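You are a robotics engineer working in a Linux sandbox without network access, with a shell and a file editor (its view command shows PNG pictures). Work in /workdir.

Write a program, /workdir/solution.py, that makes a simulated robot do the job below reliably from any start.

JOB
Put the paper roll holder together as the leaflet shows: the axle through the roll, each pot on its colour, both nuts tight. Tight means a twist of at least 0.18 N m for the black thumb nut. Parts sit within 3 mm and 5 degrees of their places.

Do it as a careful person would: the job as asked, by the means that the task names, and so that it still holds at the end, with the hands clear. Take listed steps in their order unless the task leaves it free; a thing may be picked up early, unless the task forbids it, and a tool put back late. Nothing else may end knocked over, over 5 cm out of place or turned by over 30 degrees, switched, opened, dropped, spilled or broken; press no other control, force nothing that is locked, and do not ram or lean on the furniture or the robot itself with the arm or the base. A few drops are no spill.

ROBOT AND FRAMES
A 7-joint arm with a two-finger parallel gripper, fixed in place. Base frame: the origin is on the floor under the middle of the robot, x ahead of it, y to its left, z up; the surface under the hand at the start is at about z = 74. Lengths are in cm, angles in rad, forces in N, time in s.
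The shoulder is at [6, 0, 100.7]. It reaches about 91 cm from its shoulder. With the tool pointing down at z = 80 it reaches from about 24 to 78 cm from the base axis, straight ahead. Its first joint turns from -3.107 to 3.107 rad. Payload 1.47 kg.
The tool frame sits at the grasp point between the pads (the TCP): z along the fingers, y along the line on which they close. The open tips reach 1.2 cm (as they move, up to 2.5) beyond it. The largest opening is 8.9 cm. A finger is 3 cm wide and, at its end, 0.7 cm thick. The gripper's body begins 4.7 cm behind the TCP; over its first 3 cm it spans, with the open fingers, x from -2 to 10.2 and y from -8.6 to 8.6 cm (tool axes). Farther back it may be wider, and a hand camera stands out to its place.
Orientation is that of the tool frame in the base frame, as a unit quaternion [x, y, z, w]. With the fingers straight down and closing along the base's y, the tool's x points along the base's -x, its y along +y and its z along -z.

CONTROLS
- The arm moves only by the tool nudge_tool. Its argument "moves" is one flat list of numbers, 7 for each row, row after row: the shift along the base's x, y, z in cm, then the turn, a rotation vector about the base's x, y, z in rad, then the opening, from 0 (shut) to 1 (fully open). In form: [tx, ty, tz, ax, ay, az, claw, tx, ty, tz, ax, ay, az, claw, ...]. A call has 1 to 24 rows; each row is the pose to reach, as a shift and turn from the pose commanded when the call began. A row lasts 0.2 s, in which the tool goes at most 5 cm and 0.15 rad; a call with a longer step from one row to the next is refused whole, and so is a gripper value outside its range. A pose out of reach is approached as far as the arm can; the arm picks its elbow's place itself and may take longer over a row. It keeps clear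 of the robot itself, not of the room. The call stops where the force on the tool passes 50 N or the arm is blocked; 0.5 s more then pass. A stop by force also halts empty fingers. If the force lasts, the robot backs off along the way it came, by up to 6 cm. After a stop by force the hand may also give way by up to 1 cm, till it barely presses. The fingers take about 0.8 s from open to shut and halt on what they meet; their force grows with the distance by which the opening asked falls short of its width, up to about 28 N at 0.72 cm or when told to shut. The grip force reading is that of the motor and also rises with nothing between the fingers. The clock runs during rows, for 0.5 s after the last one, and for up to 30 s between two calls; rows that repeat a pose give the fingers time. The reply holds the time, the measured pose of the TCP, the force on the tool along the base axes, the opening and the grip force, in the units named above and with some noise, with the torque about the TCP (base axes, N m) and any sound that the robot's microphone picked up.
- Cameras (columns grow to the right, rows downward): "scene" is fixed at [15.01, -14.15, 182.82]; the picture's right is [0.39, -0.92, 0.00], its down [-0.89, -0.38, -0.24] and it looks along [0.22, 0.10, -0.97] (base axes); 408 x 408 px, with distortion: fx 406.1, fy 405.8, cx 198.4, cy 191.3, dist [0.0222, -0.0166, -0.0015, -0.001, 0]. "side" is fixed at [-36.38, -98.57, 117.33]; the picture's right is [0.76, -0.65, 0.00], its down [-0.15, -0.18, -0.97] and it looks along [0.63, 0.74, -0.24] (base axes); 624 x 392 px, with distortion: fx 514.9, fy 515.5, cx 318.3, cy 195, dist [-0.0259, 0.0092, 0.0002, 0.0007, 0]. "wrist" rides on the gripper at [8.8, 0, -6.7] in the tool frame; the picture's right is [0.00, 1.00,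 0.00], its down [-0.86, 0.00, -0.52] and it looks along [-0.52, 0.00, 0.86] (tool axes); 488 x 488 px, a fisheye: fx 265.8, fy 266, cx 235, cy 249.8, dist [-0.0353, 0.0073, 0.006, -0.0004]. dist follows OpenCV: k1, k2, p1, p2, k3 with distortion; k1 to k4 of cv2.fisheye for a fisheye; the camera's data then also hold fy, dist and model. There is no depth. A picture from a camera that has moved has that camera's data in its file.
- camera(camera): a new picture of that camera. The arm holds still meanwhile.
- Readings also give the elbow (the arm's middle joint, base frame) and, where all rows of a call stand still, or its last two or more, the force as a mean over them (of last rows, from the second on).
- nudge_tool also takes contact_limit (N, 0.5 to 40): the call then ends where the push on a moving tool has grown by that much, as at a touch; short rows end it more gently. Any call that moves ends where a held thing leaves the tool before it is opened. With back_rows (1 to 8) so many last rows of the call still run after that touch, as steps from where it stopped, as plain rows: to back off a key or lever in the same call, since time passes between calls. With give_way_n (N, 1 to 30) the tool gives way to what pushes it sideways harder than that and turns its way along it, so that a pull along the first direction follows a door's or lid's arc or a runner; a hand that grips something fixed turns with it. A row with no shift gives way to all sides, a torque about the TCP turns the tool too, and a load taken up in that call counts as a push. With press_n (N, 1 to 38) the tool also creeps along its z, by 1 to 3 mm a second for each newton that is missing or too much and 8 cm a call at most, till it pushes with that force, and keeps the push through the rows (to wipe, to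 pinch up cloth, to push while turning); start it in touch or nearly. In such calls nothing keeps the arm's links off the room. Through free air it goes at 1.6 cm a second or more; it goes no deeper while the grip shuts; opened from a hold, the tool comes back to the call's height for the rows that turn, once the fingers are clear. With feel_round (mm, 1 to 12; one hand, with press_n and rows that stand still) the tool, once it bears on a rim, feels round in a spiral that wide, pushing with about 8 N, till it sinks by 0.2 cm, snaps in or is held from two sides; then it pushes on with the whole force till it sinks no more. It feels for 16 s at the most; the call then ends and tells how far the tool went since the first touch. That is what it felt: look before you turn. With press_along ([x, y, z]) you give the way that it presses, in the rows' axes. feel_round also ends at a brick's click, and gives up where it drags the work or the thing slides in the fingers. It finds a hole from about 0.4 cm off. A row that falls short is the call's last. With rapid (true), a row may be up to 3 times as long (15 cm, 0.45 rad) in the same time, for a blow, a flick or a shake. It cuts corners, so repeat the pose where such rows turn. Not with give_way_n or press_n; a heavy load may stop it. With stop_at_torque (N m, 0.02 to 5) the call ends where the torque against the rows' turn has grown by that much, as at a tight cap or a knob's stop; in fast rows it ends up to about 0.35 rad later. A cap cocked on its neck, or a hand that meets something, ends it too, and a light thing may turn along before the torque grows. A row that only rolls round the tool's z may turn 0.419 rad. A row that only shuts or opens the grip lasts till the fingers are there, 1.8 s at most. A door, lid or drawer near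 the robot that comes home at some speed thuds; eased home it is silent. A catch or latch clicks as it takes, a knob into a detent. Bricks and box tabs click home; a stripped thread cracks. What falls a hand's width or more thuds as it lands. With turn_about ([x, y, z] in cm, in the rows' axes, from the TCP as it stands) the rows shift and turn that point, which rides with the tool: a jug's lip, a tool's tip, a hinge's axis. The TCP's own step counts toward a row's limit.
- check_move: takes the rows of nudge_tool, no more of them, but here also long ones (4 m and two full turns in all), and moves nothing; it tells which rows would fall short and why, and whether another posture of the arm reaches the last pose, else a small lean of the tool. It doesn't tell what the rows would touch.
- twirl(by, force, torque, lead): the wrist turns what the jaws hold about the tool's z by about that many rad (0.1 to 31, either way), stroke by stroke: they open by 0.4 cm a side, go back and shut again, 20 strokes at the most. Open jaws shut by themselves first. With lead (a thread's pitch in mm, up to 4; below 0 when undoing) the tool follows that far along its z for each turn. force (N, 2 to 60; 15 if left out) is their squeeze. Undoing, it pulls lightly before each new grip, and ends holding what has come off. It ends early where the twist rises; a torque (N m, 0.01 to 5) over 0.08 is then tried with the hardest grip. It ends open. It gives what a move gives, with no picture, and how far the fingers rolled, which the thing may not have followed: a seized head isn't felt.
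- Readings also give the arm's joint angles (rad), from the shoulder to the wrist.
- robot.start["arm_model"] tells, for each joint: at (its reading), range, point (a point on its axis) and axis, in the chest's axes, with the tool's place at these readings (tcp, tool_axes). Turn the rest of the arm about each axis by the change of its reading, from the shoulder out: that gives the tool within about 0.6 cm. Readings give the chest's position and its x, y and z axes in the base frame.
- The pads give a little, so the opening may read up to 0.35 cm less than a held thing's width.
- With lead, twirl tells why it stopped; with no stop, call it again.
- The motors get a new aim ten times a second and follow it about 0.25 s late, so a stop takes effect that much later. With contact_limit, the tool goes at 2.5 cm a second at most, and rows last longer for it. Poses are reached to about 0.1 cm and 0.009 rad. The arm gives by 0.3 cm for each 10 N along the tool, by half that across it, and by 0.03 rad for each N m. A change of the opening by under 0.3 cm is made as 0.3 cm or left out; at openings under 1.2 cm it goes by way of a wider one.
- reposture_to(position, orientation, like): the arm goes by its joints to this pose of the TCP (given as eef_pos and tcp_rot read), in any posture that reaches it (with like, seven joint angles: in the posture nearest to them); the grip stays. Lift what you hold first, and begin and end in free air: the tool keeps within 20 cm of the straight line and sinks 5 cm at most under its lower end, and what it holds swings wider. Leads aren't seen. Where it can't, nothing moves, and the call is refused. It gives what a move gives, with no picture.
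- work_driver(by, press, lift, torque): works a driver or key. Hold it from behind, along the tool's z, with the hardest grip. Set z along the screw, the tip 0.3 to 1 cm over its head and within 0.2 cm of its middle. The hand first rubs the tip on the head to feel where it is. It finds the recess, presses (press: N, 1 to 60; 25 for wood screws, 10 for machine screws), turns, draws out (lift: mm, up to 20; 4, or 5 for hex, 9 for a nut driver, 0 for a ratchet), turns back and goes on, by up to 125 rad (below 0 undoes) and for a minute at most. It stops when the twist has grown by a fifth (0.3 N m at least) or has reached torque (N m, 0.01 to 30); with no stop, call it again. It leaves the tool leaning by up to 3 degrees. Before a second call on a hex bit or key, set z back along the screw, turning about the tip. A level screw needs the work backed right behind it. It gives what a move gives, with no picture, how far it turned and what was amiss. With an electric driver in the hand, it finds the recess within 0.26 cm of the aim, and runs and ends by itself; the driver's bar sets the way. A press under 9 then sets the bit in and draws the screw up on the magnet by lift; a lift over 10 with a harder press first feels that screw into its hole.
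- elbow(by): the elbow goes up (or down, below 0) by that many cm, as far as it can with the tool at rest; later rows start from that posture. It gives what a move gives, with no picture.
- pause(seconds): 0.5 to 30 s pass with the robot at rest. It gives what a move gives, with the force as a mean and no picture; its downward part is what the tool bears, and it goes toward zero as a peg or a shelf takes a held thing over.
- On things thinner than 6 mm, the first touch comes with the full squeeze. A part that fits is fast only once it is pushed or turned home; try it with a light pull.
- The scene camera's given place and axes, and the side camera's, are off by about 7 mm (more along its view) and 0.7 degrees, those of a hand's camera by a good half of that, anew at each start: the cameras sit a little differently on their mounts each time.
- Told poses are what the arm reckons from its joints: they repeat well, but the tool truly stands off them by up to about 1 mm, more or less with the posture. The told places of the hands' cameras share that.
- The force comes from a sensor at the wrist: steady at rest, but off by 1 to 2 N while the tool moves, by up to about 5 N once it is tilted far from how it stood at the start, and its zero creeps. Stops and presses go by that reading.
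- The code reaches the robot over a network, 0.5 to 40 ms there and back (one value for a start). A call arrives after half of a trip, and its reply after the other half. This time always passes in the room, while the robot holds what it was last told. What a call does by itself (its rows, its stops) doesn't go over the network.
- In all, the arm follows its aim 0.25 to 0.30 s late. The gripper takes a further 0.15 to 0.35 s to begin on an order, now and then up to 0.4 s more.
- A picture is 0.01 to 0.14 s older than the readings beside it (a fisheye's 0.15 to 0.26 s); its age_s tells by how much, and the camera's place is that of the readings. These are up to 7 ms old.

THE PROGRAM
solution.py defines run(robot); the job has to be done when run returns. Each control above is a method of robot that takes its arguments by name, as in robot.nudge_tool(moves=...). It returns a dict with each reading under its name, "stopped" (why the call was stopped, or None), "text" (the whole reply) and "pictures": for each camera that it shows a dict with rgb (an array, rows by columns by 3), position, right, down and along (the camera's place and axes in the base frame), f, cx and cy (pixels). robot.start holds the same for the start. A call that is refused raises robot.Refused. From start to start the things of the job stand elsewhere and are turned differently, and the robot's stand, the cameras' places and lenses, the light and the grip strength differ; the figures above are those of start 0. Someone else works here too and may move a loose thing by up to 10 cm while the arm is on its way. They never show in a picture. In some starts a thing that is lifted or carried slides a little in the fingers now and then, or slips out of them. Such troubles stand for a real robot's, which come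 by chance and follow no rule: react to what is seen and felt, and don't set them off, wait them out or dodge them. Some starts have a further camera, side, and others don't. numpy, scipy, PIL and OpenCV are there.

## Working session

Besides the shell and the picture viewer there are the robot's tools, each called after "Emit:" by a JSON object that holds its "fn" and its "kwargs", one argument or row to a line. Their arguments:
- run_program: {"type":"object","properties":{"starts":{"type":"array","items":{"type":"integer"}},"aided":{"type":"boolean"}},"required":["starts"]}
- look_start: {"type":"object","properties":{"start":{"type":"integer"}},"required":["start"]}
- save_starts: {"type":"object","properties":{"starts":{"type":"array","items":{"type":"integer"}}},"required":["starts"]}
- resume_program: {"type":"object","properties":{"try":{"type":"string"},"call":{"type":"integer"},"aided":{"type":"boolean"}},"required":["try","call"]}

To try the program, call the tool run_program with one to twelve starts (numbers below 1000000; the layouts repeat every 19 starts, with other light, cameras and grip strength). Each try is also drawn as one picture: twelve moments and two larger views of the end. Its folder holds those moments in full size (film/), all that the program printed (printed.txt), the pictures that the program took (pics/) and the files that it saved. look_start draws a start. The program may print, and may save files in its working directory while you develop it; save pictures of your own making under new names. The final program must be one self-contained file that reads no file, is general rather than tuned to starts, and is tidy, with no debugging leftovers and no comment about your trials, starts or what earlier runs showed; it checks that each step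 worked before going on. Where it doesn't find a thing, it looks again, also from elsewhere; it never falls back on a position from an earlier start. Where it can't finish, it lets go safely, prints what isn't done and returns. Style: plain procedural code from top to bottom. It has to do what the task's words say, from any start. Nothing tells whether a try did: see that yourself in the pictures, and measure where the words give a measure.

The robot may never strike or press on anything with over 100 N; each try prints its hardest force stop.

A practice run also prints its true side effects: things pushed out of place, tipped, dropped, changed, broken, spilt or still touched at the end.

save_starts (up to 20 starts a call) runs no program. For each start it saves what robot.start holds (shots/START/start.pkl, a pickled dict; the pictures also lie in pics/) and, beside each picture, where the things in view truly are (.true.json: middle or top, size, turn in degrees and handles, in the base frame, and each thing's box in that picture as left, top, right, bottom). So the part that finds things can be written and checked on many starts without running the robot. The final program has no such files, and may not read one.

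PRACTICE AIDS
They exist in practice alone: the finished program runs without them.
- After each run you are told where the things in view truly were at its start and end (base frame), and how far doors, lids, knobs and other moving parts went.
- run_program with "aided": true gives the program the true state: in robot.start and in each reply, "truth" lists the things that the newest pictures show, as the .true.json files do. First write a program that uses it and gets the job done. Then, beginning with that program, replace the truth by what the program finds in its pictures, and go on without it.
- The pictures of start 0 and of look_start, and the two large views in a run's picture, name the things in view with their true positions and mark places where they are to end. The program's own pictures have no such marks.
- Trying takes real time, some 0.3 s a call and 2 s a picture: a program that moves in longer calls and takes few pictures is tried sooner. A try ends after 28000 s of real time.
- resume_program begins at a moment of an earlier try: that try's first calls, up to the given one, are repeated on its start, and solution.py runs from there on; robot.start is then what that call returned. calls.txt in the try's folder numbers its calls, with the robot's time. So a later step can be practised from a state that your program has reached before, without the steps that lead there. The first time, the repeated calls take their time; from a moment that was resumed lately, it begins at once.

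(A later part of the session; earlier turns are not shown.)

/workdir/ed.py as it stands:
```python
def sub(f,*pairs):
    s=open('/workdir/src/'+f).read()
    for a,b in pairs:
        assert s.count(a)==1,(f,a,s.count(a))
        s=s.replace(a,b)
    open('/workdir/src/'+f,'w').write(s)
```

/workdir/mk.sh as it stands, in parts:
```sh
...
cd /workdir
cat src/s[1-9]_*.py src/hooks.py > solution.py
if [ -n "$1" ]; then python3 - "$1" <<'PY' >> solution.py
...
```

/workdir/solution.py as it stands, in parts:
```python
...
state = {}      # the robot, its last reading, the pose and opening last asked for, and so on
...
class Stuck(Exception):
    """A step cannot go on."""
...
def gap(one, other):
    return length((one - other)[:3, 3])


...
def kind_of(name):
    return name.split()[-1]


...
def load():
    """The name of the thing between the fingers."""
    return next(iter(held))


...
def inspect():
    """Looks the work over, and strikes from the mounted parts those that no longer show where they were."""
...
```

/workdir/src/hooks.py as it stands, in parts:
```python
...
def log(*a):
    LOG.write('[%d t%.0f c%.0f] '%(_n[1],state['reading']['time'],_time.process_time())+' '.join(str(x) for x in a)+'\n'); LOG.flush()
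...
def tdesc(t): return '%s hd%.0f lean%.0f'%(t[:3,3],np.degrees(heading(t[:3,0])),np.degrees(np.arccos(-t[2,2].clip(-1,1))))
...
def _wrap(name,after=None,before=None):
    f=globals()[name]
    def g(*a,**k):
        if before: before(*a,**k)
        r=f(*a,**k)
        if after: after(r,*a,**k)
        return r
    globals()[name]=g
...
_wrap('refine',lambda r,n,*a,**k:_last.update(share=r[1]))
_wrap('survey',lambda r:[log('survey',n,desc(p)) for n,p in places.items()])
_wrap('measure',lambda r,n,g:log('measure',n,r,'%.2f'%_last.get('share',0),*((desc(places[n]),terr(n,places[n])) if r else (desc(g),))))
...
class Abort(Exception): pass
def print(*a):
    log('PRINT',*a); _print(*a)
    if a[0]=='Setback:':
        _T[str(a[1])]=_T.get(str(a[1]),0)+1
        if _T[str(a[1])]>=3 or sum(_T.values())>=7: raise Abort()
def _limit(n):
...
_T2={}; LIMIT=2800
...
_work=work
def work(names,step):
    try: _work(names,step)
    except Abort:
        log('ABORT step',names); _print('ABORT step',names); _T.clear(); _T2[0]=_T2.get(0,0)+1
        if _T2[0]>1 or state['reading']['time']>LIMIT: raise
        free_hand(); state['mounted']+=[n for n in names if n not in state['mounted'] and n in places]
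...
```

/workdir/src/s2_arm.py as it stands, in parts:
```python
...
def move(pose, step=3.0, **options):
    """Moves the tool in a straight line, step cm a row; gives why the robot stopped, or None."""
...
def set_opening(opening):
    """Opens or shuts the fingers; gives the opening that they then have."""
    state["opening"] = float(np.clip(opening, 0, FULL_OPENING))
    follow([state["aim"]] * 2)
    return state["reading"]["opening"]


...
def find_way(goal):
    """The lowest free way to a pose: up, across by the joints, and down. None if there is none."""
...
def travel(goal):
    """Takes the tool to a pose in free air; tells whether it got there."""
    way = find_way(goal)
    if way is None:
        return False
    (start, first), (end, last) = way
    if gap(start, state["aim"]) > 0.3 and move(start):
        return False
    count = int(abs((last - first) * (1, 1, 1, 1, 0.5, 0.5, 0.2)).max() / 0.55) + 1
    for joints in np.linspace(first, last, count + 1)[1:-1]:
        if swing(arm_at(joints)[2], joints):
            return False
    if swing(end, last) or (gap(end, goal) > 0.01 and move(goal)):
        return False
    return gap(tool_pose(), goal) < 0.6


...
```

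View /workdir/runs/021_start102/film.png

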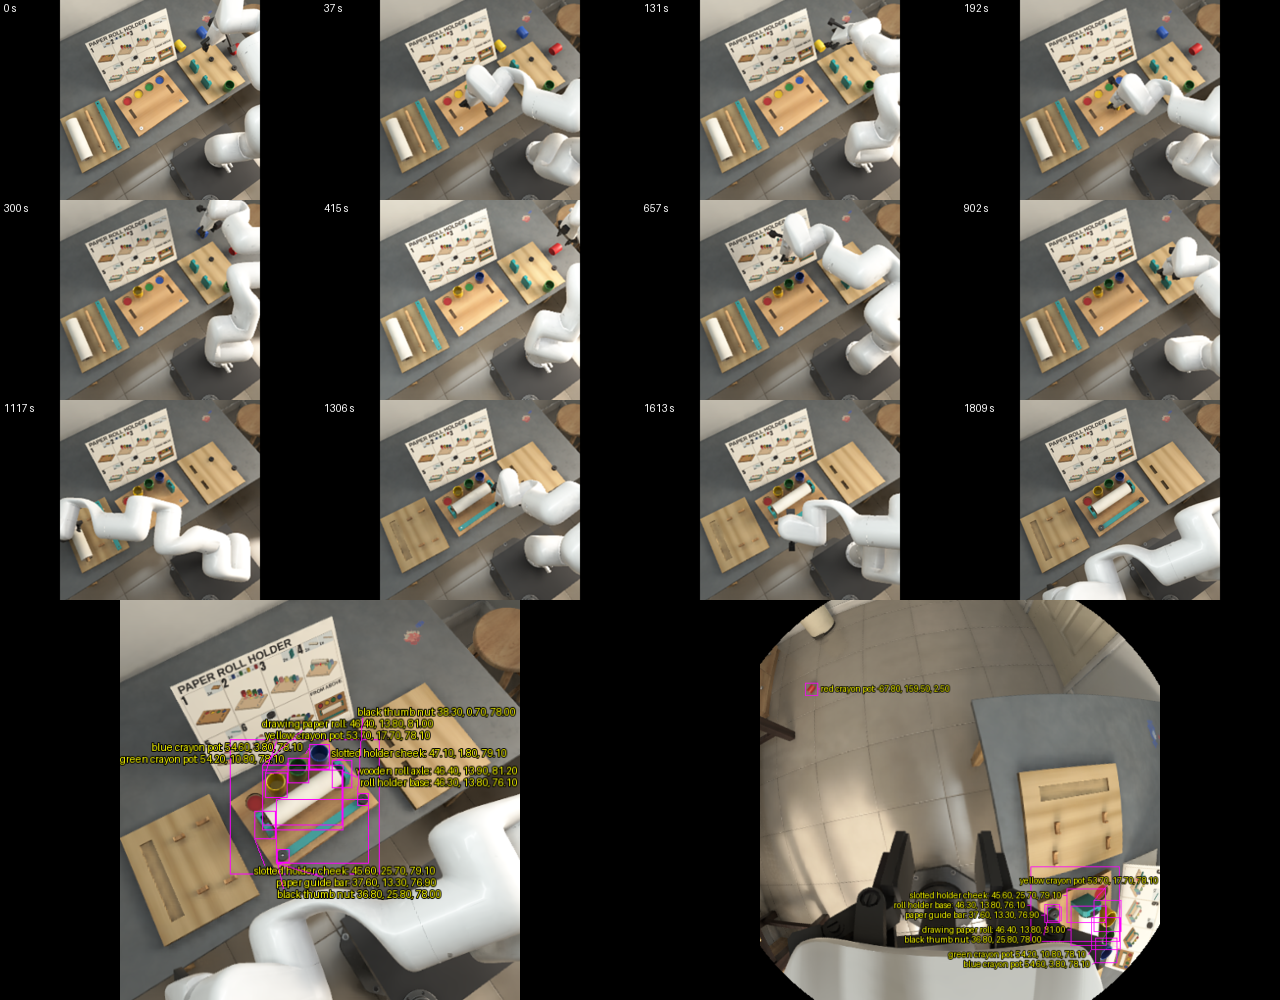

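```bash
cd /workdir; sed -n 246,292p runs/021_start102/calls.txt | cut -c1-200; grep -n -A14 'red pot slipped' runs/021_start112/log.txt | cut -c1-160;  grep -v '^   \. ' runs/021_start112/log.txt | grep 'measure red' | cut -c1-160; grep -v '^   \. ' runs/018_start35/log.txt | grep 'measure green' | cut -c1-160
```

```text
246 394.1 s nudge_tool
247 395.1 s pause
248 395.1 s camera
249 403.0 s reposture_to
250 406.8 s reposture_to
251 407.9 s nudge_tool
252 408.9 s pause
253 408.9 s camera
254 409.9 s nudge_tool
255 413.0 s reposture_to
256 413.8 s nudge_tool
257 414.8 s pause
258 414.8 s camera
259 419.8 s nudge_tool
260 423.7 s reposture_to
261 424.6 s nudge_tool
262 425.6 s pause
263 425.6 s camera
264 426.9 s nudge_tool
265 428.6 s reposture_to
266 430.4 s reposture_to
267 432.1 s reposture_to
268 433.2 s nudge_tool
269 434.2 s pause
270 434.2 s camera
271 440.3 s nudge_tool
272 441.4 s nudge_tool
273 442.8 s reposture_to
274 444.1 s reposture_to
275 445.0 s nudge_tool
276 446.0 s pause
277 446.0 s camera
278 446.9 s nudge_tool
279 449.3 s nudge_tool
280 451.4 s nudge_tool
281 452.6 s nudge_tool
282 453.5 s nudge_tool
283 454.5 s pause
284 454.5 s camera
285 457.3 s nudge_tool
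286 459.4 s reposture_to
287 460.7 s reposture_to
288 462.3 s reposture_to
289 463.8 s pause
290 466.4 s nudge_tool
291 467.6 s reposture_to
292 468.7 s reposture_to
135:[129 t217 c91] PRINT Setback: the red pot slipped out of the fingers
136-[129 t217 c91] free_hand
137-   . 130 nudge_tool  t219 [36.73 46.24 91.53] F[ 0.3  0.4 -0.3] M[-0.06  0.07  0.  ] w5.96 j0.19 
138-   . 131 reposture_to  t220 [45.48 51.63 98.3 ] F[ 0.   0.  -0.1] M[0.01 0.01 0.01] w5.96 j0.40 
139-   . 133 view v025
140-   . 134 reposture_to  t224 [33.47 54.92 98.34] F[ 0.2  0.1 -0.1] M[-0.01  0.03  0.  ] w5.96 j-0.98 
141-   . 136 view v026
142-[136 t225 c92] measure base True 0.94 [37.81 47.34 76.29] yaw-46.2 tilt0.1 ERR[0.01 0.04 0.19] y-46.0 t0
143-[136 t225 c92] ==== STEP blue pot
144-   . 137 reposture_to  t227 [60.29 37.51 88.79] F[-0.1  0.4 -0.3] M[-0.06 -0.01  0.01] w5.96 j-1.48 
145-   . 139 view v027
146-   . 140 reposture_to  t231 [62.63 36.07 88.78] F[ 0.3  0.4 -0.2] M[-0.04  0.06  0.01] w5.96 j0.56 
147-   . 142 view v028
148-[142 t232 c93] measure blue pot True 0.84 [61.02 36.13 78.63] yaw-30.8 tilt0.0 ERR[ 0.02 -0.07  0.03] y16.0 t0
149-[142 t232 c94] pick blue pot 5.0 [ 0.  -0.   1.1] [61.02 36.13 79.73] hd29 lean0
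[73 t143 c78] measure red pot True 0.82 [67.99  1.77 76.52] yaw139.2 tilt90.0 ERR[-0.01 -0.03  0.02] y50.0 t90
[116 t199 c89] measure red pot True 0.75 [35.74 45.27 78.75] yaw-136.3 tilt90.2 ERR[ 0.04 -0.03  0.05] y134.0 t90
[264 t395 c116] measure red pot True 0.79 [36.52 44.81 78.79] yaw45.0 tilt89.9 ERR[0.02 0.01 0.09] y135.0 t90
[307 t459 c128] measure red pot True 0.77 [60.97 13.04 78.3 ] yaw138.1 tilt90.2 ERR[-0.03 -0.06  0.  ] y48.0 t90
[341 t512 c137] measure red pot True 0.76 [36.05 60.24 78.15] yaw-6.5 tilt0.1 ERR[ 0.05 -0.06  0.05] y34.0 t0
[231 t397 c170] measure green pot True 0.80 [ 44.96 -22.    78.61] yaw-100.1 tilt0.0 ERR[-0.04  0.    0.01] y-85.0 t0
[260 t440 c186] measure green pot False 0.16 [39.79 14.24 78.78] yaw124.2 tilt0.6
[276 t485 c207] measure green pot True 0.74 [43.29  9.43 79.09] yaw-101.3 tilt0.0 ERR[-0.01 -0.07  0.09] y-29.0 t0
[305 t528 c211] measure green pot True 0.81 [37.34 17.16 78.14] yaw-88.6 tilt0.1 ERR[-0.06 -0.04  0.04] y-9.0 t0
```

```bash
cd /workdir; cp -r src src_021; python3 - <<'E'
from ed import sub
sub('s2_arm.py',
('''    """Takes the tool to a pose in free air; tells whether it got there."""
''','''    """Takes the tool to a pose in free air; tells whether it got there.

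    A load goes slowly and in short stretches, so that it is not flung far if it slips.
    """
'''),
('''    if gap(start, state["aim"]) > 0.3 and move(start):
        return False
    count = int(abs((last - first) * (1, 1, 1, 1, 0.5, 0.5, 0.2)).max() / 0.55) + 1
''','''    step, stretch = (1.5, 0.07) if held else (3.0, 0.55)
    if gap(start, state["aim"]) > 0.3 and move(start, step):
        return False
    count = int(abs((last - first) * (1, 1, 1, 1, 0.5, 0.5, 0.2)).max() / stretch) + 1
'''),
('''(gap(end, goal) > 0.01 and move(goal)):''','''(gap(end, goal) > 0.01 and move(goal, step)):'''))
E
cat > src/drops.py <<'E'
_rng=np.random.default_rng(); _D={}
_P={'pot':0.3,'cheek':0.45,'roll':0.75,'axle':0.35,'bar':0.75,'nut':0.45}
_travel=travel
def travel(goal):
    _D['at']=None
    if held and load() not in _D:
        _D[load()]=1
        if _rng.random()<_P[kind_of(load())]:
            w=find_way(goal)
            if w:
                n=int(abs((w[1][1]-w[0][1])*(1,1,1,1,.5,.5,.2)).max()/0.07)+1
                _D['at']=int(_rng.integers(0,n+1))
    r=_travel(goal)
    if _D['at'] is not None: _drop()
    return r
def _drop():
    _D['at']=None; log('DROP',load(),tdesc(state['aim'])); set_opening(state['width']+1.2); set_opening(0)
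    state['reading']=state['robot'].pause(seconds=1.0); _n[1]+=1
    raise Stuck('the %s was dropped'%load())
_swing=swing
def swing(p,j):
    if _D.get('at') is not None:
        if _D['at']==0: _drop()
        _D['at']-=1
    return _swing(p,j)
LIMIT=4000
E
sed -i 's/^cat src\/s\[1-9\]_\*.py src\/hooks.py > solution.py/cat src\/s[1-9]_*.py src\/hooks.py $EXTRA > solution.py/' mk.sh
python3 - <<'E'
s=open('/workdir/src/hooks.py').read()
s=s.replace("if _T[str(a[1])]>=3 or sum(_T.values())>=7: raise Abort()","if _T[str(a[1])]>=(2 if 'to be seen' in str(a[1]) else 3) or sum(v for k,v in _T.items() if 'dropped' not in k)>=7: raise Abort()")
s=s.replace("if _T2[0]>1 or","if _T2[0]>2 or")
s=s.replace("_wrap('survey'","def inspect(): pass\n_inspect=inspect\n_wrap('survey'") if 0 else s
s=s.replace("""def work(names,step):
    try:""","""_W=[]
def work(names,step):
    if names in _W: return
    try:""").replace("log('ABORT step',names);","_W.append(names); log('ABORT step',names);")
open('/workdir/src/hooks.py','w').write(s)
E
EXTRA=src/drops.py ./mk.sh; tail -50 solution.py | head -24
```

```text
    if a[0]=='Setback:':
        _T[str(a[1])]=_T.get(str(a[1]),0)+1
        if _T[str(a[1])]>=(2 if 'to be seen' in str(a[1]) else 3) or sum(v for k,v in _T.items() if 'dropped' not in k)>=7: raise Abort()
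def _limit(n):
    _T2[n]=_T2.get(n,0)+1
    if _T2[n]>10 or state['reading']['time']>LIMIT: raise Abort()
_T2={}; LIMIT=2800
for _f in ('mount','mount_roll','mount_nut'): _wrap(_f,None,_limit)
_wrap('rather',lambda r,a,b,m:log('  slid? %.2f %.2f'%(a[1],b[1])) if held and sys._getframe(2).f_code.co_name=='regauge' else 0)
import sys
_work=work
_W=[]
def work(names,step):
    if names in _W: return
    try: _work(names,step)
    except Abort:
        _W.append(names); log('ABORT step',names); _print('ABORT step',names); _T.clear(); _T2[0]=_T2.get(0,0)+1
        if _T2[0]>2 or state['reading']['time']>LIMIT: raise
        free_hand(); state['mounted']+=[n for n in names if n not in state['mounted'] and n in places]
_run=run
def run(robot):
    try: _run(robot)
    except Abort: log('ABORT'); _print('ABORT')
    except Exception: log(_tb.format_exc()); raise
```

Emit:
{"fn": "run_program", "kwargs": {
  "starts": [114,117,119,122,123,124,128,129,130,118,125,127],
  "aided": true
}}

```text
start 114: the program ran to its end; ended at 2094 s after 1531 calls; force stops 0; side effects: none; picture: runs/022_start114/film.png
truly, at the start (base frame, cm): roll holder base middle [41.5, 14.2, 76.1], turned -2.0 degrees; slotted holder cheek middle [35.0, -14.5, 78.9], turned -91.0 degrees; slotted holder cheek middle [46.0, -14.8, 78.9], turned -91.0 degrees; green crayon pot middle [32.8, -23.1, 78.6], turned 158.0 degrees; red crayon pot middle [40.4, -26.3, 78.6], turned -16.0 degrees; blue crayon pot middle [53.9, -31.4, 78.6], turned -171.0 degrees; yellow crayon pot middle [61.1, -15.5, 76.5], turned -93.0 degrees; drawing paper roll middle [41.0, 49.8, 78.0], turned -7.0 degrees; wooden roll axle middle [40.0, 41.7, 77.6], turned -7.0 degrees; paper guide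 bar middle [39.2, 34.7, 77.1], turned -7.0 degrees; black thumb nut middle [27.1, -12.1, 76.4], turned -133.0 degrees; black thumb nut middle [40.8, -38.8, 74.6], turned -48.0 degrees; holder parts board middle [39.8, -22.2, 74.9], turned -91.0 degrees
truly, at the end (base frame, cm): roll holder base middle [41.4, 14.1, 76.1], turned -3.0 degrees; slotted holder cheek middle [53.4, 13.5, 79.1], turned 177.0 degrees; slotted holder cheek middle [29.4, 14.7, 79.1], turned -3.0 degrees; green crayon pot middle [45.3, 21.5, 78.1], turned -134.0 degrees; red crayon pot middle [31.4, 22.2, 78.1], turned 67.0 degrees; blue crayon pot middle [52.3, 21.1, 78.1], turned -95.0 degrees; yellow crayon pot middle [38.3, 21.8, 78.1], turned 2.0 degrees; drawing paper roll middle [44.8, 27.7, 77.9], turned -4.0 degrees; wooden roll axle middle [44.5, 27.8, 77.7], turned -4.0 degrees; paper guide bar middle [40.6, 33.1, 77.2], turned 5.0 degrees; black thumb nut middle [53.6, 4.7, 78.0], turned -73.0 degrees; black thumb nut middle [28.4, 5.9, 78.0], turned 29.0 degrees; paper roll holder leaflet middle [70.0, 13.5, 87.3], turned -88.0 degrees; holder parts board middle [39.8, -22.2, 74.9], turned -91.0 degrees; paper roll board middle [40.1, 42.7, 75.6], turned -97.0 degrees
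Setback: the red pot was dropped
Setback: the second cheek was dropped
Setback: the axle was dropped
Setback: the roll was dropped
Setback: there is no room to take hold of the roll
Setback: there is no room to take hold of the roll
Setback: there is no room to take hold of the roll
ABORT step ['roll']
Setback: there is no room to take hold of the bar
Setback: the bar was dropped
Setback: there is no room to take hold of the bar
Setback: there is no room to take hold of the bar
ABORT step ['bar']
Setback: the first nut was dropped
Setback: the second nut is upside down
Setback: the first nut is upside down
Not done: axle

start 117: the program crashed; ended at 1730 s after 1063 calls; force stops 0; side effects: none; picture: runs/022_start117/film.png
truly, at the start (base frame, cm): roll holder base middle [46.3, 11.3, 76.1], turned -91.0 degrees; slotted holder cheek middle [36.5, -16.2, 78.9], turned -92.0 degrees; slotted holder cheek middle [47.5, -16.6, 78.9], turned -92.0 degrees; green crayon pot middle [40.5, -22.7, 78.6], turned -7.0 degrees; red crayon pot middle [42.4, -35.7, 78.6], turned -121.0 degrees; blue crayon pot middle [52.1, -23.1, 78.6], turned 7.0 degrees; yellow crayon pot middle [50.7, -34.2, 78.6], turned 14.0 degrees; drawing paper roll middle [42.7, 50.8, 78.0], turned 1.0 degrees; wooden roll axle middle [42.9, 42.6, 77.6], turned 1.0 degrees; paper guide bar middle [43.0, 35.6, 77.1], turned 1.0 degrees; black thumb nut middle [25.7, -11.2, 75.5], turned 53.0 degrees; black thumb nut middle [28.6, -18.7, 76.4], turned -46.0 degrees; paper roll board middle [42.8, 43.6, 75.6], turned -89.0 degrees; paper roll holder leaflet middle [70.2, 10.1, 87.3], turned -93.0 degrees
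truly, at the end (base frame, cm): roll holder base middle [45.8, 11.1, 76.1], turned -91.0 degrees; slotted holder cheek middle [45.6, -0.9, 79.1], turned 89.0 degrees; slotted holder cheek middle [45.9, 23.3, 79.1], turned -91.0 degrees; green crayon pot middle [53.4, 7.5, 78.1], turned 65.0 degrees; red crayon pot middle [53.6, 21.5, 78.1], turned -36.0 degrees; blue crayon pot middle [53.3, 0.5, 78.1], turned 80.0 degrees; yellow crayon pot middle [54.0, 14.4, 78.5], turned 88.0 degrees; drawing paper roll middle [49.0, 13.4, 81.7], turned 77.0 degrees; wooden roll axle middle [48.5, 11.2, 80.8], turned 77.0 degrees; paper guide bar middle [36.1, 21.3, 76.9], turned 30.0 degrees; black thumb nut middle [36.8, -1.4, 78.0], turned -131.0 degrees; black thumb nut middle [37.2, 23.8, 78.0], turned -150.0 degrees; paper roll holder leaflet middle [70.2, 10.1, 87.3], turned -93.0 degrees; paper roll board middle [42.8, 43.6, 75.6], turned -89.0 degrees; holder parts board middle [41.3, -23.9, 74.9], turned -92.0 degrees
Setback: the second cheek was dropped
Setback: the roll was dropped
Setback: the roll is not to be seen
Setback: the roll is not to be seen
ABORT step ['roll']
Setback: the bar was dropped
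Setback: there is no room to take hold of the bar
Setback: there is no room to take hold of the bar
Setback: there is no room to take hold of the bar
ABORT step ['bar']
Setback: the second nut was dropped
Setback: the first nut slipped out of the fingers
Traceback (most recent call last):
  File "solution.py", line 1950, in run
    try: _run(robot)
         ~~~~^^^^^^^
  File "solution.py", line 1867, in run
    inspect()
    ~~~~~~~^^
  File "solution.py", line 1904, in g
    r=f(*a,**k)
  File "solution.py", line 1852, in inspect
    state["mounted"].remove("axle")
    ~~~~~~~~~~~~~~~~~~~~~~~^^^^^^^^
ValueError: list.remove(x): x not in list

start 119: the program crashed; ended at 1698 s after 1150 calls; force stops 0; side effects: holder axle on the floor; picture: runs/022_start119/film.png
truly, at the start (base frame, cm): roll holder base middle [43.3, 7.2, 76.1], turned 88.0 degrees; slotted holder cheek middle [40.6, -18.8, 78.9], turned -85.0 degrees; slotted holder cheek middle [51.6, -17.9, 78.9], turned -85.0 degrees; green crayon pot middle [49.2, -23.5, 78.6], turned 26.0 degrees; red crayon pot middle [35.6, -26.6, 78.6], turned 95.0 degrees; blue crayon pot middle [61.7, -32.7, 78.6], turned 46.0 degrees; yellow crayon pot middle [54.4, -33.4, 78.6], turned -85.0 degrees; drawing paper roll middle [45.3, 50.4, 78.0], turned 8.0 degrees; wooden roll axle middle [46.5, 42.2, 77.6], turned 8.0 degrees; paper guide bar middle [47.5, 35.3, 77.1], turned 8.0 degrees; black thumb nut middle [36.9, -34.3, 76.4], turned -54.0 degrees; black thumb nut middle [27.7, -37.1, 74.6], turned -32.0 degrees; holder parts board middle [46.2, -25.8, 74.9], turned -85.0 degrees
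truly, at the end (base frame, cm): roll holder base middle [43.2, 7.1, 76.1], turned 87.0 degrees; slotted holder cheek middle [43.8, 19.1, 79.1], turned -93.0 degrees; slotted holder cheek middle [42.5, -4.9, 79.1], turned 87.0 degrees; green crayon pot middle [35.7, 11.0, 78.1], turned 128.0 degrees; red crayon pot middle [35.0, -3.0, 78.1], turned 154.0 degrees; blue crayon pot middle [36.2, 18.0, 78.1], turned 99.0 degrees; yellow crayon pot middle [35.4, 4.1, 78.1], turned -52.0 degrees; drawing paper roll middle [47.3, 50.9, 78.0], turned 9.0 degrees; wooden roll axle middle [35.6, 50.2, 0.8], turned -167.0 degrees; paper guide bar middle [52.0, 6.6, 76.9], turned 87.0 degrees; black thumb nut middle [51.3, -6.0, 78.0], turned 123.0 degrees; black thumb nut middle [52.6, 19.2, 78.0], turned -103.0 degrees; holder parts board middle [46.2, -25.8, 74.9], turned -85.0 degrees; paper roll holder leaflet middle [74.4, 6.1, 87.3], turned -90.0 degrees
Setback: the red pot was dropped
Setback: the hand met something on its way to the green pot
Setback: the green pot was dropped
Setback: the axle was dropped
Setback: the fingers missed the axle
Setback: the fingers missed the axle
Setback: the fingers missed the axle
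ABORT step ['roll']
Setback: the bar was dropped
Setback: the second nut is upside down
Traceback (most recent call last):
  File "solution.py", line 1950, in run
    try: _run(robot)
         ~~~~^^^^^^^
  File "solution.py", line 1867, in run
    inspect()
    ~~~~~~~^^
  File "solution.py", line 1904, in g
    r=f(*a,**k)
  File "solution.py", line 1852, in inspect
    state["mounted"].remove("axle")
    ~~~~~~~~~~~~~~~~~~~~~~~^^^^^^^^
ValueError: list.remove(x): x not in list

start 122: the program crashed; ended at 1993 s after 1289 calls; force stops 0; side effects: holder axle on the floor; picture: runs/022_start122/film.png
truly, at the start (base frame, cm): roll holder base middle [49.4, 13.0, 76.1], turned -96.0 degrees; slotted holder cheek middle [41.7, -13.3, 78.9], turned -95.0 degrees; slotted holder cheek middle [52.7, -14.3, 78.9], turned -95.0 degrees; green crayon pot middle [33.2, -21.3, 78.6], turned -17.0 degrees; red crayon pot middle [42.8, -29.1, 78.6], turned -95.0 degrees; blue crayon pot middle [58.0, -22.4, 78.6], turned -10.0 degrees; yellow crayon pot middle [54.4, -34.4, 78.6], turned 45.0 degrees; drawing paper roll middle [44.9, 55.6, 78.0], turned 7.0 degrees; wooden roll axle middle [45.9, 47.5, 77.6], turned 7.0 degrees; paper guide bar middle [46.9, 40.6, 77.1], turned 7.0 degrees; black thumb nut middle [29.1, -32.9, 75.4], turned 177.0 degrees; black thumb nut middle [30.8, -10.5, 75.4], turned 76.0 degrees; paper roll holder leaflet middle [74.9, 12.9, 87.3], turned -93.0 degrees; holder parts board middle [46.0, -21.2, 74.9], turned -95.0 degrees
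truly, at the end (base frame, cm): roll holder base middle [49.3, 12.8, 76.1], turned -96.0 degrees; slotted holder cheek middle [50.6, 24.8, 79.1], turned -96.0 degrees; slotted holder cheek middle [47.9, 0.9, 79.1], turned 84.0 degrees; green crayon pot middle [56.4, 8.6, 78.1], turned -29.0 degrees; red crayon pot middle [57.9, 22.5, 78.1], turned -23.0 degrees; blue crayon pot middle [55.7, 1.6, 78.1], turned 14.0 degrees; yellow crayon pot middle [57.2, 15.5, 78.1], turned 125.0 degrees; drawing paper roll middle [44.9, 55.6, 78.0], turned 7.0 degrees; wooden roll axle middle [-15.0, 45.8, 0.8], turned -176.0 degrees; paper guide bar middle [40.5, 13.9, 76.9], turned 83.0 degrees; black thumb nut middle [39.1, 1.3, 78.0], turned -157.0 degrees; black thumb nut middle [41.9, 26.3, 78.0], turned -133.0 degrees; paper roll holder leaflet middle [74.9, 12.9, 87.3], turned -93.0 degrees; holder parts board middle [46.0, -21.2, 74.9], turned -95.0 degrees
Setback: the yellow pot slipped out of the fingers
Setback: the green pot did not get to its place
Setback: the blue pot was dropped
Setback: the green pot slipped out of the fingers
Setback: the second cheek was dropped
Setback: the first cheek slipped out of the fingers
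Setback: the axle was dropped
Setback: there is no room to take hold of the axle
Setback: there is no room to take hold of the axle
Setback: there is no room to take hold of the axle
ABORT step ['roll']
Setback: the bar was dropped
Setback: there is no way to the bar
Setback: the second nut slipped out of the fingers
Setback: the first nut was dropped
Traceback (most recent call last):
  File "solution.py", line 1950, in run
    try: _run(robot)
         ~~~~^^^^^^^
  File "solution.py", line 1867, in run
    inspect()
    ~~~~~~~^^
  File "solution.py", line 1904, in g
    r=f(*a,**k)
  File "solution.py", line 1852, in inspect
    state["mounted"].remove("axle")
    ~~~~~~~~~~~~~~~~~~~~~~~^^^^^^^^
ValueError: list.remove(x): x not in list

start 123: the program ran to its end; ended at 1238 s after 816 calls; force stops 0; side effects: none; picture: runs/022_start123/film.png
truly, at the start (base frame, cm): roll holder base middle [41.4, 13.5, 76.1], turned -90.0 degrees; slotted holder cheek middle [35.5, -10.7, 78.9], turned -91.0 degrees; slotted holder cheek middle [46.5, -10.9, 78.9], turned -91.0 degrees; green crayon pot middle [26.0, -11.5, 78.6], turned -49.0 degrees; red crayon pot middle [38.4, -22.8, 78.6], turned 137.0 degrees; blue crayon pot middle [49.4, -17.4, 78.6], turned 4.0 degrees; yellow crayon pot middle [51.8, -26.0, 78.6], turned 150.0 degrees; drawing paper roll middle [41.3, 53.3, 78.0], turned -5.0 degrees; wooden roll axle middle [40.5, 45.1, 77.6], turned -5.0 degrees; paper guide bar middle [39.9, 38.1, 77.1], turned -5.0 degrees; black thumb nut middle [32.3, -17.4, 76.4], turned -91.0 degrees; black thumb nut middle [34.1, -6.0, 76.4], turned -101.0 degrees; holder parts board middle [40.3, -18.3, 74.9], turned -91.0 degrees
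truly, at the end (base frame, cm): roll holder base middle [41.4, 13.3, 76.1], turned -90.0 degrees; slotted holder cheek middle [41.4, 25.3, 79.1], turned -89.0 degrees; slotted holder cheek middle [41.5, 1.3, 79.1], turned 91.0 degrees; green crayon pot middle [49.0, 9.9, 78.1], turned -8.0 degrees; red crayon pot middle [49.0, 23.8, 78.1], turned -139.0 degrees; blue crayon pot middle [49.1, 2.8, 78.1], turned 69.0 degrees; yellow crayon pot middle [49.0, 16.8, 78.1], turned -131.0 degrees; drawing paper roll middle [41.5, 13.3, 81.0], turned 90.0 degrees; wooden roll axle middle [41.5, 13.3, 81.2], turned 90.0 degrees; paper guide bar middle [40.5, 30.7, 74.5], turned 1.0 degrees; black thumb nut middle [32.7, 0.6, 78.0], turned 91.0 degrees; black thumb nut middle [32.6, 25.8, 78.0], turned 163.0 degrees; paper roll holder leaflet middle [69.7, 12.0, 87.3], turned -87.0 degrees; holder parts board middle [40.3, -18.3, 74.9], turned -91.0 degrees
Setback: the first cheek was dropped
Setback: the roll was dropped
Setback: the bar was dropped
Setback: there is no room to take hold of the bar
Setback: there is no room to take hold of the bar
Setback: there is no room to take hold of the bar
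ABORT step ['bar']
The paper roll holder is put together.

start 124: the program ran to its end; ended at 2126 s after 1396 calls; force stops 0; side effects: none; picture: runs/022_start124/film.png
truly, at the start (base frame, cm): roll holder base middle [29.7, 42.1, 76.1], turned 46.0 degrees; slotted holder cheek middle [41.4, 22.1, 78.9], turned -44.0 degrees; slotted holder cheek middle [49.0, 30.1, 78.9], turned -44.0 degrees; green crayon pot middle [35.8, 16.2, 78.6], turned 16.0 degrees; red crayon pot middle [53.4, 24.9, 78.6], turned 133.0 degrees; blue crayon pot middle [56.8, 33.8, 78.6], turned 103.0 degrees; yellow crayon pot middle [69.6, 22.8, 78.6], turned 15.0 degrees; drawing paper roll middle [-2.7, 77.1, 78.0], turned 36.0 degrees; wooden roll axle middle [2.1, 70.4, 77.6], turned 36.0 degrees; paper guide bar middle [6.2, 64.8, 77.1], turned 36.0 degrees; black thumb nut middle [40.4, 27.1, 76.4], turned -135.0 degrees; black thumb nut middle [50.1, 16.4, 76.4], turned 102.0 degrees; holder parts board middle [50.3, 20.5, 74.9], turned -44.0 degrees
truly, at the end (base frame, cm): roll holder base middle [29.7, 42.0, 76.1], turned 45.0 degrees; slotted holder cheek middle [21.3, 33.5, 79.1], turned 46.0 degrees; slotted holder cheek middle [38.2, 50.5, 79.1], turned -135.0 degrees; green crayon pot middle [26.8, 49.9, 78.1], turned -37.0 degrees; red crayon pot middle [17.0, 39.9, 78.1], turned -150.0 degrees; blue crayon pot middle [31.7, 54.9, 78.1], turned 135.0 degrees; yellow crayon pot middle [21.9, 44.9, 78.1], turned 66.0 degrees; drawing paper roll middle [29.8, 42.1, 81.0], turned 45.0 degrees; wooden roll axle middle [29.7, 42.0, 81.2], turned 45.0 degrees; paper guide bar middle [26.4, 52.3, 81.4], turned 39.0 degrees; black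 thumb nut middle [27.1, 26.9, 78.0], turned 41.0 degrees; black thumb nut middle [44.8, 44.8, 78.0], turned -70.0 degrees
Setback: the green pot was dropped
Setback: the second cheek was dropped
Setback: the roll was dropped
Setback: the bar was dropped
Setback: there is no room to take hold of the bar
Setback: there is no room to take hold of the bar
Setback: there is no room to take hold of the bar
ABORT step ['bar']
Setback: the second nut was dropped
Setback: the blue pot is not to be seen
Setback: the green pot is not to be seen
Setback: the blue pot is not to be seen
ABORT step ['red pot', 'yellow pot', 'green pot', 'blue pot']
Not done: green pot, blue pot, bar

start 128: the program ran to its end; ended at 2337 s after 1646 calls; force stops 0; side effects: none; picture: runs/022_start128/film.png
truly, at the start (base frame, cm): roll holder base middle [43.8, -0.7, 76.1], turned -91.0 degrees; slotted holder cheek middle [40.2, -31.0, 78.9], turned -92.0 degrees; slotted holder cheek middle [51.1, -31.4, 78.9], turned -92.0 degrees; green crayon pot middle [45.0, -42.1, 78.6], turned 160.0 degrees; red crayon pot middle [40.6, -50.6, 78.6], turned -53.0 degrees; blue crayon pot middle [56.0, -40.4, 78.6], turned -173.0 degrees; yellow crayon pot middle [58.3, -49.1, 78.6], turned -24.0 degrees; drawing paper roll middle [48.1, 38.5, 78.0], turned -7.0 degrees; wooden roll axle middle [47.1, 30.4, 77.6], turned -7.0 degrees; paper guide bar middle [46.2, 23.5, 77.1], turned -7.0 degrees; black thumb nut middle [41.7, -24.6, 75.4], turned -2.0 degrees; black thumb nut middle [33.5, -32.6, 76.4], turned -150.0 degrees; holder parts board middle [44.9, -38.6, 74.9], turned -92.0 degrees
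truly, at the end (base frame, cm): roll holder base middle [43.8, -0.9, 76.1], turned -91.0 degrees; slotted holder cheek middle [43.6, -12.9, 79.1], turned 89.0 degrees; slotted holder cheek middle [43.9, 11.1, 79.1], turned -91.0 degrees; green crayon pot middle [51.2, -4.5, 78.1], turned -174.0 degrees; red crayon pot middle [51.4, 9.6, 78.1], turned 95.0 degrees; blue crayon pot middle [51.3, -11.4, 78.1], turned -150.0 degrees; yellow crayon pot middle [51.4, 2.5, 78.1], turned 24.0 degrees; drawing paper roll middle [63.2, 6.2, 76.8], turned -90.0 degrees; wooden roll axle middle [63.2, 6.0, 76.6], turned -90.0 degrees; paper guide bar middle [40.0, 5.1, 76.7], turned -69.0 degrees; black thumb nut middle [37.8, -37.9, 75.4], turned -6.0 degrees; black thumb nut middle [47.6, -9.8, 76.8], turned -42.0 degrees; paper roll holder leaflet middle [75.0, 1.9, 87.3], turned -90.0 degrees; paper roll board middle [47.2, 31.4, 75.6], turned -97.0 degrees
Setback: the red pot was dropped
Setback: the blue pot was dropped
Setback: the green pot was dropped
Setback: the second cheek was dropped
Setback: the axle was dropped
Setback: the axle did not get to its place
Setback: the roll was dropped
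Setback: there is no room to take hold of the roll
Setback: there is no room to take hold of the roll
Setback: there is no room to take hold of the roll
ABORT step ['roll']
Setback: the bar was dropped
Setback: there is no room to take hold of the bar
Setback: there is no room to take hold of the bar
Setback: there is no room to take hold of the bar
ABORT step ['bar']
Setback: the second nut is upside down
Setback: the first nut was dropped
Setback: there is no room to take hold of the second nut
Setback: there is no room to take hold of the first nut
Setback: the fingers missed the second nut
Setback: there is no room to take hold of the first nut
Setback: there is no room to take hold of the second nut
Setback: there is no room to take hold of the first nut
ABORT step ['first nut', 'second nut']
ABORT

start 129: the program ran to its end; ended at 1488 s after 946 calls; force stops 0; side effects: none; picture: runs/022_start129/film.png
truly, at the start (base frame, cm): roll holder base middle [47.6, 4.5, 76.1], turned -85.0 degrees; slotted holder cheek middle [41.7, -21.5, 78.9], turned -91.0 degrees; slotted holder cheek middle [52.7, -21.6, 78.9], turned -91.0 degrees; green crayon pot middle [44.1, -29.0, 78.6], turned -91.0 degrees; red crayon pot middle [34.9, -29.9, 78.6], turned -90.0 degrees; blue crayon pot middle [59.9, -24.0, 78.6], turned -173.0 degrees; yellow crayon pot middle [57.5, -36.7, 78.6], turned -117.0 degrees; drawing paper roll middle [46.4, 44.3, 78.0], turned 4.0 degrees; wooden roll axle middle [47.0, 36.1, 77.6], turned 4.0 degrees; paper guide bar middle [47.5, 29.1, 77.1], turned 4.0 degrees; black thumb nut middle [52.2, -13.4, 74.6], turned 167.0 degrees; black thumb nut middle [33.4, -18.3, 76.4], turned -123.0 degrees; paper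 roll holder leaflet middle [74.8, 7.3, 87.3], turned -91.0 degrees; holder parts board middle [46.6, -29.0, 74.9], turned -91.0 degrees
truly, at the end (base frame, cm): roll holder base middle [47.4, 4.4, 76.1], turned -84.0 degrees; slotted holder cheek middle [46.2, 16.5, 79.1], turned -84.0 degrees; slotted holder cheek middle [48.6, -7.5, 79.1], turned 96.0 degrees; green crayon pot middle [61.4, -13.9, 76.5], turned 100.0 degrees; red crayon pot middle [54.1, 15.7, 78.1], turned 8.0 degrees; blue crayon pot middle [56.1, -5.2, 78.1], turned -153.0 degrees; yellow crayon pot middle [55.0, 8.7, 78.4], turned -66.0 degrees; drawing paper roll middle [49.8, 7.2, 81.7], turned 79.0 degrees; wooden roll axle middle [49.3, 4.6, 80.7], turned 79.0 degrees; paper guide bar middle [39.3, 15.2, 76.7], turned 51.0 degrees; black thumb nut middle [51.9, -13.4, 74.6], turned 164.0 degrees; black thumb nut middle [33.4, -18.3, 76.4], turned -123.0 degrees; paper roll board middle [47.0, 37.1, 75.6], turned -86.0 degrees; paper roll holder leaflet middle [74.8, 7.3, 87.3], turned -91.0 degrees
Setback: the red pot was dropped
Setback: the blue pot was dropped
Setback: the green pot was dropped
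Setback: there is no room to take hold of the green pot
Setback: there is no room to take hold of the green pot
Setback: there is no room to take hold of the green pot
ABORT step ['red pot', 'yellow pot', 'green pot', 'blue pot']
Setback: the first cheek was dropped
Setback: the second cheek was dropped
Setback: there is no room to take hold of the first cheek
Setback: the roll was dropped
Setback: there is no way to push the axle in
Setback: there is no way to push the axle in
Setback: there is no way to push the axle in
ABORT step ['roll']
Setback: the bar was dropped
Setback: there is no room to take hold of the bar
Setback: there is no room to take hold of the bar
Setback: there is no room to take hold of the bar
ABORT step ['bar']
ABORT

start 130: the program ran to its end; ended at 1609 s after 1128 calls; force stops 0; side effects: none; picture: runs/022_start130/film.png
truly, at the start (base frame, cm): roll holder base middle [44.5, 13.0, 76.1], turned 85.0 degrees; slotted holder cheek middle [41.8, -14.7, 78.9], turned -85.0 degrees; slotted holder cheek middle [52.8, -13.8, 78.9], turned -85.0 degrees; green crayon pot middle [45.0, -22.0, 78.6], turned -85.0 degrees; red crayon pot middle [47.4, -32.7, 78.6], turned -59.0 degrees; blue crayon pot middle [68.6, -16.3, 76.5], turned -68.0 degrees; yellow crayon pot middle [66.2, -31.1, 77.5], turned 21.0 degrees; drawing paper roll middle [47.6, 56.5, 78.0], turned -9.0 degrees; wooden roll axle middle [46.3, 48.4, 77.6], turned -9.0 degrees; paper guide bar middle [45.2, 41.5, 77.1], turned -9.0 degrees; black thumb nut middle [53.5, -20.3, 76.4], turned 134.0 degrees; black thumb nut middle [37.9, -27.9, 76.4], turned -69.0 degrees; paper roll board middle [46.5, 49.4, 75.6], turned -99.0 degrees
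truly, at the end (base frame, cm): roll holder base middle [44.5, 12.8, 76.1], turned 85.0 degrees; slotted holder cheek middle [45.6, 24.9, 79.1], turned -95.0 degrees; slotted holder cheek middle [43.3, 0.9, 79.1], turned 85.0 degrees; green crayon pot middle [37.3, 17.0, 78.1], turned -21.0 degrees; red crayon pot middle [35.9, 3.1, 78.1], turned -122.0 degrees; blue crayon pot middle [37.9, 24.0, 78.1], turned -41.0 degrees; yellow crayon pot middle [36.6, 10.1, 78.1], turned 71.0 degrees; drawing paper roll middle [46.1, 15.7, 82.7], turned -85.0 degrees; wooden roll axle middle [46.3, 11.9, 81.1], turned -85.0 degrees; paper guide bar middle [45.2, 41.5, 77.1], turned -9.0 degrees; black thumb nut middle [54.4, 24.5, 78.0], turned -149.0 degrees; black thumb nut middle [52.1, -0.6, 78.0], turned 130.0 degrees; paper roll holder leaflet middle [75.0, 12.5, 87.3], turned -90.0 degrees; paper roll board middle [46.5, 49.4, 75.6], turned -99.0 degrees; holder parts board middle [47.5, -21.8, 74.9], turned -85.0 degrees
Setback: the red pot was dropped
Setback: the green pot was dropped
Setback: the roll was dropped
Setback: there is no way to push the axle in
Setback: there is no way to push the axle in
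Setback: there is no way to push the axle in
ABORT step ['roll']
Setback: there is no room to take hold of the bar
Setback: there is no room to take hold of the bar
Setback: there is no room to take hold of the bar
ABORT step ['bar']
Setback: the first nut was dropped
Not done: axle

start 118: the program ran to its end; ended at 1740 s after 1083 calls; force stops 0; side effects: holder axle on the floor; picture: runs/022_start118/film.png
truly, at the start (base frame, cm): roll holder base middle [25.7, 42.2, 76.1], turned 133.0 degrees; slotted holder cheek middle [42.9, 20.1, 78.9], turned -40.0 degrees; slotted holder cheek middle [50.1, 28.5, 78.9], turned -40.0 degrees; green crayon pot middle [57.6, -3.7, 76.5], turned -131.0 degrees; red crayon pot middle [60.7, 11.8, 78.6], turned 138.0 degrees; blue crayon pot middle [52.1, 36.7, 78.6], turned 143.0 degrees; yellow crayon pot middle [71.1, 26.2, 77.5], turned -7.0 degrees; drawing paper roll middle [0.1, 75.3, 78.0], turned 41.0 degrees; wooden roll axle middle [5.5, 69.2, 77.6], turned 41.0 degrees; paper guide bar middle [10.1, 63.9, 77.1], turned 41.0 degrees; black thumb nut middle [45.3, 5.9, 76.4], turned -74.0 degrees; black thumb nut middle [43.8, 15.4, 76.4], turned -139.0 degrees; holder parts board middle [51.9, 19.0, 74.9], turned -40.0 degrees
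truly, at the end (base frame, cm): roll holder base middle [25.8, 41.8, 76.1], turned 133.0 degrees; slotted holder cheek middle [34.0, 33.0, 79.1], turned 133.0 degrees; slotted holder cheek middle [17.5, 50.5, 79.1], turned -47.0 degrees; green crayon pot middle [17.9, 39.2, 78.1], turned 81.0 degrees; red crayon pot middle [61.5, 20.4, 78.6], turned 138.0 degrees; blue crayon pot middle [13.0, 44.3, 78.1], turned 3.0 degrees; yellow crayon pot middle [13.3, 43.0, 83.3], turned -157.0 degrees; drawing paper roll middle [1.0, 76.4, 78.0], turned 41.0 degrees; wooden roll axle middle [-30.0, 53.6, 0.8], turned -172.0 degrees; paper guide bar middle [32.2, 47.8, 76.9], turned 134.0 degrees; black thumb nut middle [39.9, 57.6, 75.4], turned 159.0 degrees; black thumb nut middle [23.5, 57.0, 78.0], turned 43.0 degrees; paper roll holder leaflet middle [52.6, 59.9, 87.3], turned -42.0 degrees; holder parts board middle [51.9, 19.0, 74.9], turned -40.0 degrees; paper roll board middle [5.6, 70.9, 75.6], turned -49.0 degrees
Setback: the yellow pot was dropped
Setback: the red pot has moved
Setback: the blue pot is not to be seen
Setback: the yellow pot is not to be seen
Setback: the red pot was dropped
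Setback: the blue pot is not to be seen
ABORT step ['red pot', 'yellow pot', 'green pot', 'blue pot']
Setback: the axle was dropped
Setback: there is no room to take hold of the axle
Setback: the fingers missed the axle
Setback: the fingers missed the axle
Setback: there is no room to take hold of the axle
Setback: there is no room to take hold of the axle
ABORT step ['roll']
Setback: the second nut was dropped
Setback: there is no room to take hold of the second nut
Setback: there is no room to take hold of the second nut
Setback: there is no room to take hold of the second nut
ABORT step ['first nut', 'second nut']
ABORT

start 125: the program crashed; ended at 2196 s after 1504 calls; force stops 0; side effects: holder axle on the floor; picture: runs/022_start125/film.png
truly, at the start (base frame, cm): roll holder base middle [29.6, 38.8, 76.1], turned -47.0 degrees; slotted holder cheek middle [46.0, 19.9, 78.9], turned -52.0 degrees; slotted holder cheek middle [54.7, 26.7, 78.9], turned -52.0 degrees; green crayon pot middle [53.6, 11.3, 78.6], turned 117.0 degrees; red crayon pot middle [66.4, 2.4, 76.5], turned -143.0 degrees; blue crayon pot middle [72.8, 31.5, 76.5], turned -56.0 degrees; yellow crayon pot middle [74.4, 20.9, 77.5], turned -132.0 degrees; drawing paper roll middle [3.2, 69.0, 78.0], turned 50.0 degrees; wooden roll axle middle [9.5, 63.7, 77.6], turned 50.0 degrees; paper guide bar middle [14.9, 59.3, 77.1], turned 50.0 degrees; black thumb nut middle [54.8, 2.6, 76.4], turned 150.0 degrees; black thumb nut middle [53.1, -5.0, 74.6], turned 19.0 degrees; holder parts board middle [54.5, 17.1, 74.9], turned -52.0 degrees
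truly, at the end (base frame, cm): roll holder base middle [29.5, 38.6, 76.1], turned -47.0 degrees; slotted holder cheek middle [37.6, 29.8, 79.1], turned 133.0 degrees; slotted holder cheek middle [21.3, 47.4, 79.1], turned -47.0 degrees; green crayon pot middle [37.4, 41.3, 78.1], turned 104.0 degrees; red crayon pot middle [27.8, 51.5, 78.1], turned 25.0 degrees; blue crayon pot middle [42.2, 36.0, 78.1], turned -54.0 degrees; yellow crayon pot middle [32.7, 46.4, 78.1], turned -53.0 degrees; drawing paper roll middle [3.2, 69.0, 78.0], turned 50.0 degrees; wooden roll axle middle [-46.1, 3.0, 0.8], turned -129.0 degrees; paper guide bar middle [23.0, 32.6, 76.9], turned 133.0 degrees; black thumb nut middle [31.6, 23.4, 78.0], turned 10.0 degrees; black thumb nut middle [14.4, 41.8, 78.0], turned 26.0 degrees; paper roll board middle [8.7, 64.4, 75.6], turned -40.0 degrees; paper roll holder leaflet middle [51.9, 61.3, 87.3], turned -43.0 degrees; holder parts board middle [54.5, 17.1, 74.9], turned -52.0 degrees
Setback: the red pot slipped out of the fingers
Setback: there is no room to take hold of the yellow pot
Setback: the second cheek was dropped
Setback: the first cheek was dropped
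Setback: the second cheek does not go into its seat
Setback: the axle was dropped
Setback: the axle has moved
Setback: the axle has moved
Setback: the axle has moved
ABORT step ['roll']
Setback: the first nut slipped out of the fingers
Setback: the second nut is upside down
Traceback (most recent call last):
  File "solution.py", line 1950, in run
    try: _run(robot)
         ~~~~^^^^^^^
  File "solution.py", line 1867, in run
    inspect()
    ~~~~~~~^^
  File "solution.py", line 1904, in g
    r=f(*a,**k)
  File "solution.py", line 1852, in inspect
    state["mounted"].remove("axle")
    ~~~~~~~~~~~~~~~~~~~~~~~^^^^^^^^
ValueError: list.remove(x): x not in list

start 127: the program crashed; ended at 1648 s after 1016 calls; force stops 0; side effects: holder axle on the floor; picture: runs/022_start127/film.png
truly, at the start (base frame, cm): roll holder base middle [42.2, 2.0, 76.1], turned -97.0 degrees; slotted holder cheek middle [41.6, -21.9, 78.9], turned -90.0 degrees; slotted holder cheek middle [52.6, -21.9, 78.9], turned -90.0 degrees; green crayon pot middle [49.6, -34.2, 78.6], turned 10.0 degrees; red crayon pot middle [33.7, -41.4, 78.6], turned 77.0 degrees; blue crayon pot middle [69.4, -29.4, 76.5], turned -88.0 degrees; yellow crayon pot middle [60.1, -40.2, 78.6], turned 20.0 degrees; drawing paper roll middle [48.3, 42.1, 78.0], turned -3.0 degrees; wooden roll axle middle [47.9, 33.9, 77.6], turned -3.0 degrees; paper guide bar middle [47.6, 26.9, 77.1], turned -3.0 degrees; black thumb nut middle [31.9, -26.2, 76.4], turned 139.0 degrees; black thumb nut middle [31.7, -20.5, 76.4], turned 101.0 degrees; paper roll board middle [48.0, 34.9, 75.6], turned -93.0 degrees; paper roll holder leaflet middle [75.0, 2.5, 87.3], turned -90.0 degrees
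truly, at the end (base frame, cm): roll holder base middle [41.7, 3.4, 76.1], turned -95.0 degrees; slotted holder cheek middle [42.7, 15.3, 79.1], turned -95.0 degrees; slotted holder cheek middle [44.8, -16.1, 75.8], turned 90.0 degrees; green crayon pot middle [48.9, -0.8, 78.1], turned 118.0 degrees; red crayon pot middle [50.2, 13.1, 78.1], turned 163.0 degrees; blue crayon pot middle [48.3, -7.8, 78.1], turned -72.0 degrees; yellow crayon pot middle [49.6, 6.1, 78.1], turned 95.0 degrees; drawing paper roll middle [48.3, 42.1, 78.0], turned -3.0 degrees; wooden roll axle middle [25.3, 40.6, 0.8], turned 172.0 degrees; paper guide bar middle [32.9, 4.2, 76.9], turned -95.0 degrees; black thumb nut middle [34.0, 16.7, 78.0], turned 85.0 degrees; black thumb nut middle [31.8, -8.4, 78.0], turned -85.0 degrees; holder parts board middle [46.8, -31.0, 74.9], turned -90.0 degrees; paper roll holder leaflet middle [75.0, 2.5, 87.3], turned -90.0 degrees; paper roll board middle [48.0, 34.9, 75.6], turned -93.0 degrees
Setback: the yellow pot has moved
Setback: the green pot was dropped
Setback: the second cheek does not go into its seat
Setback: there is no room to take hold of the second cheek
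Setback: there is no room to take hold of the second cheek
Setback: there is no room to take hold of the second cheek
ABORT step ['first cheek', 'second cheek']
Setback: the axle was dropped
Setback: there is no room to take hold of the axle
Setback: there is no room to take hold of the axle
Setback: there is no room to take hold of the axle
ABORT step ['roll']
Setback: the bar was dropped
Setback: the second nut was dropped
Traceback (most recent call last):
  File "solution.py", line 1950, in run
    try: _run(robot)
         ~~~~^^^^^^^
  File "solution.py", line 1867, in run
    inspect()
    ~~~~~~~^^
  File "solution.py", line 1904, in g
    r=f(*a,**k)
  File "solution.py", line 1852, in inspect
    state["mounted"].remove("axle")
    ~~~~~~~~~~~~~~~~~~~~~~~^^^^^^^^
ValueError: list.remove(x): x not in list
```

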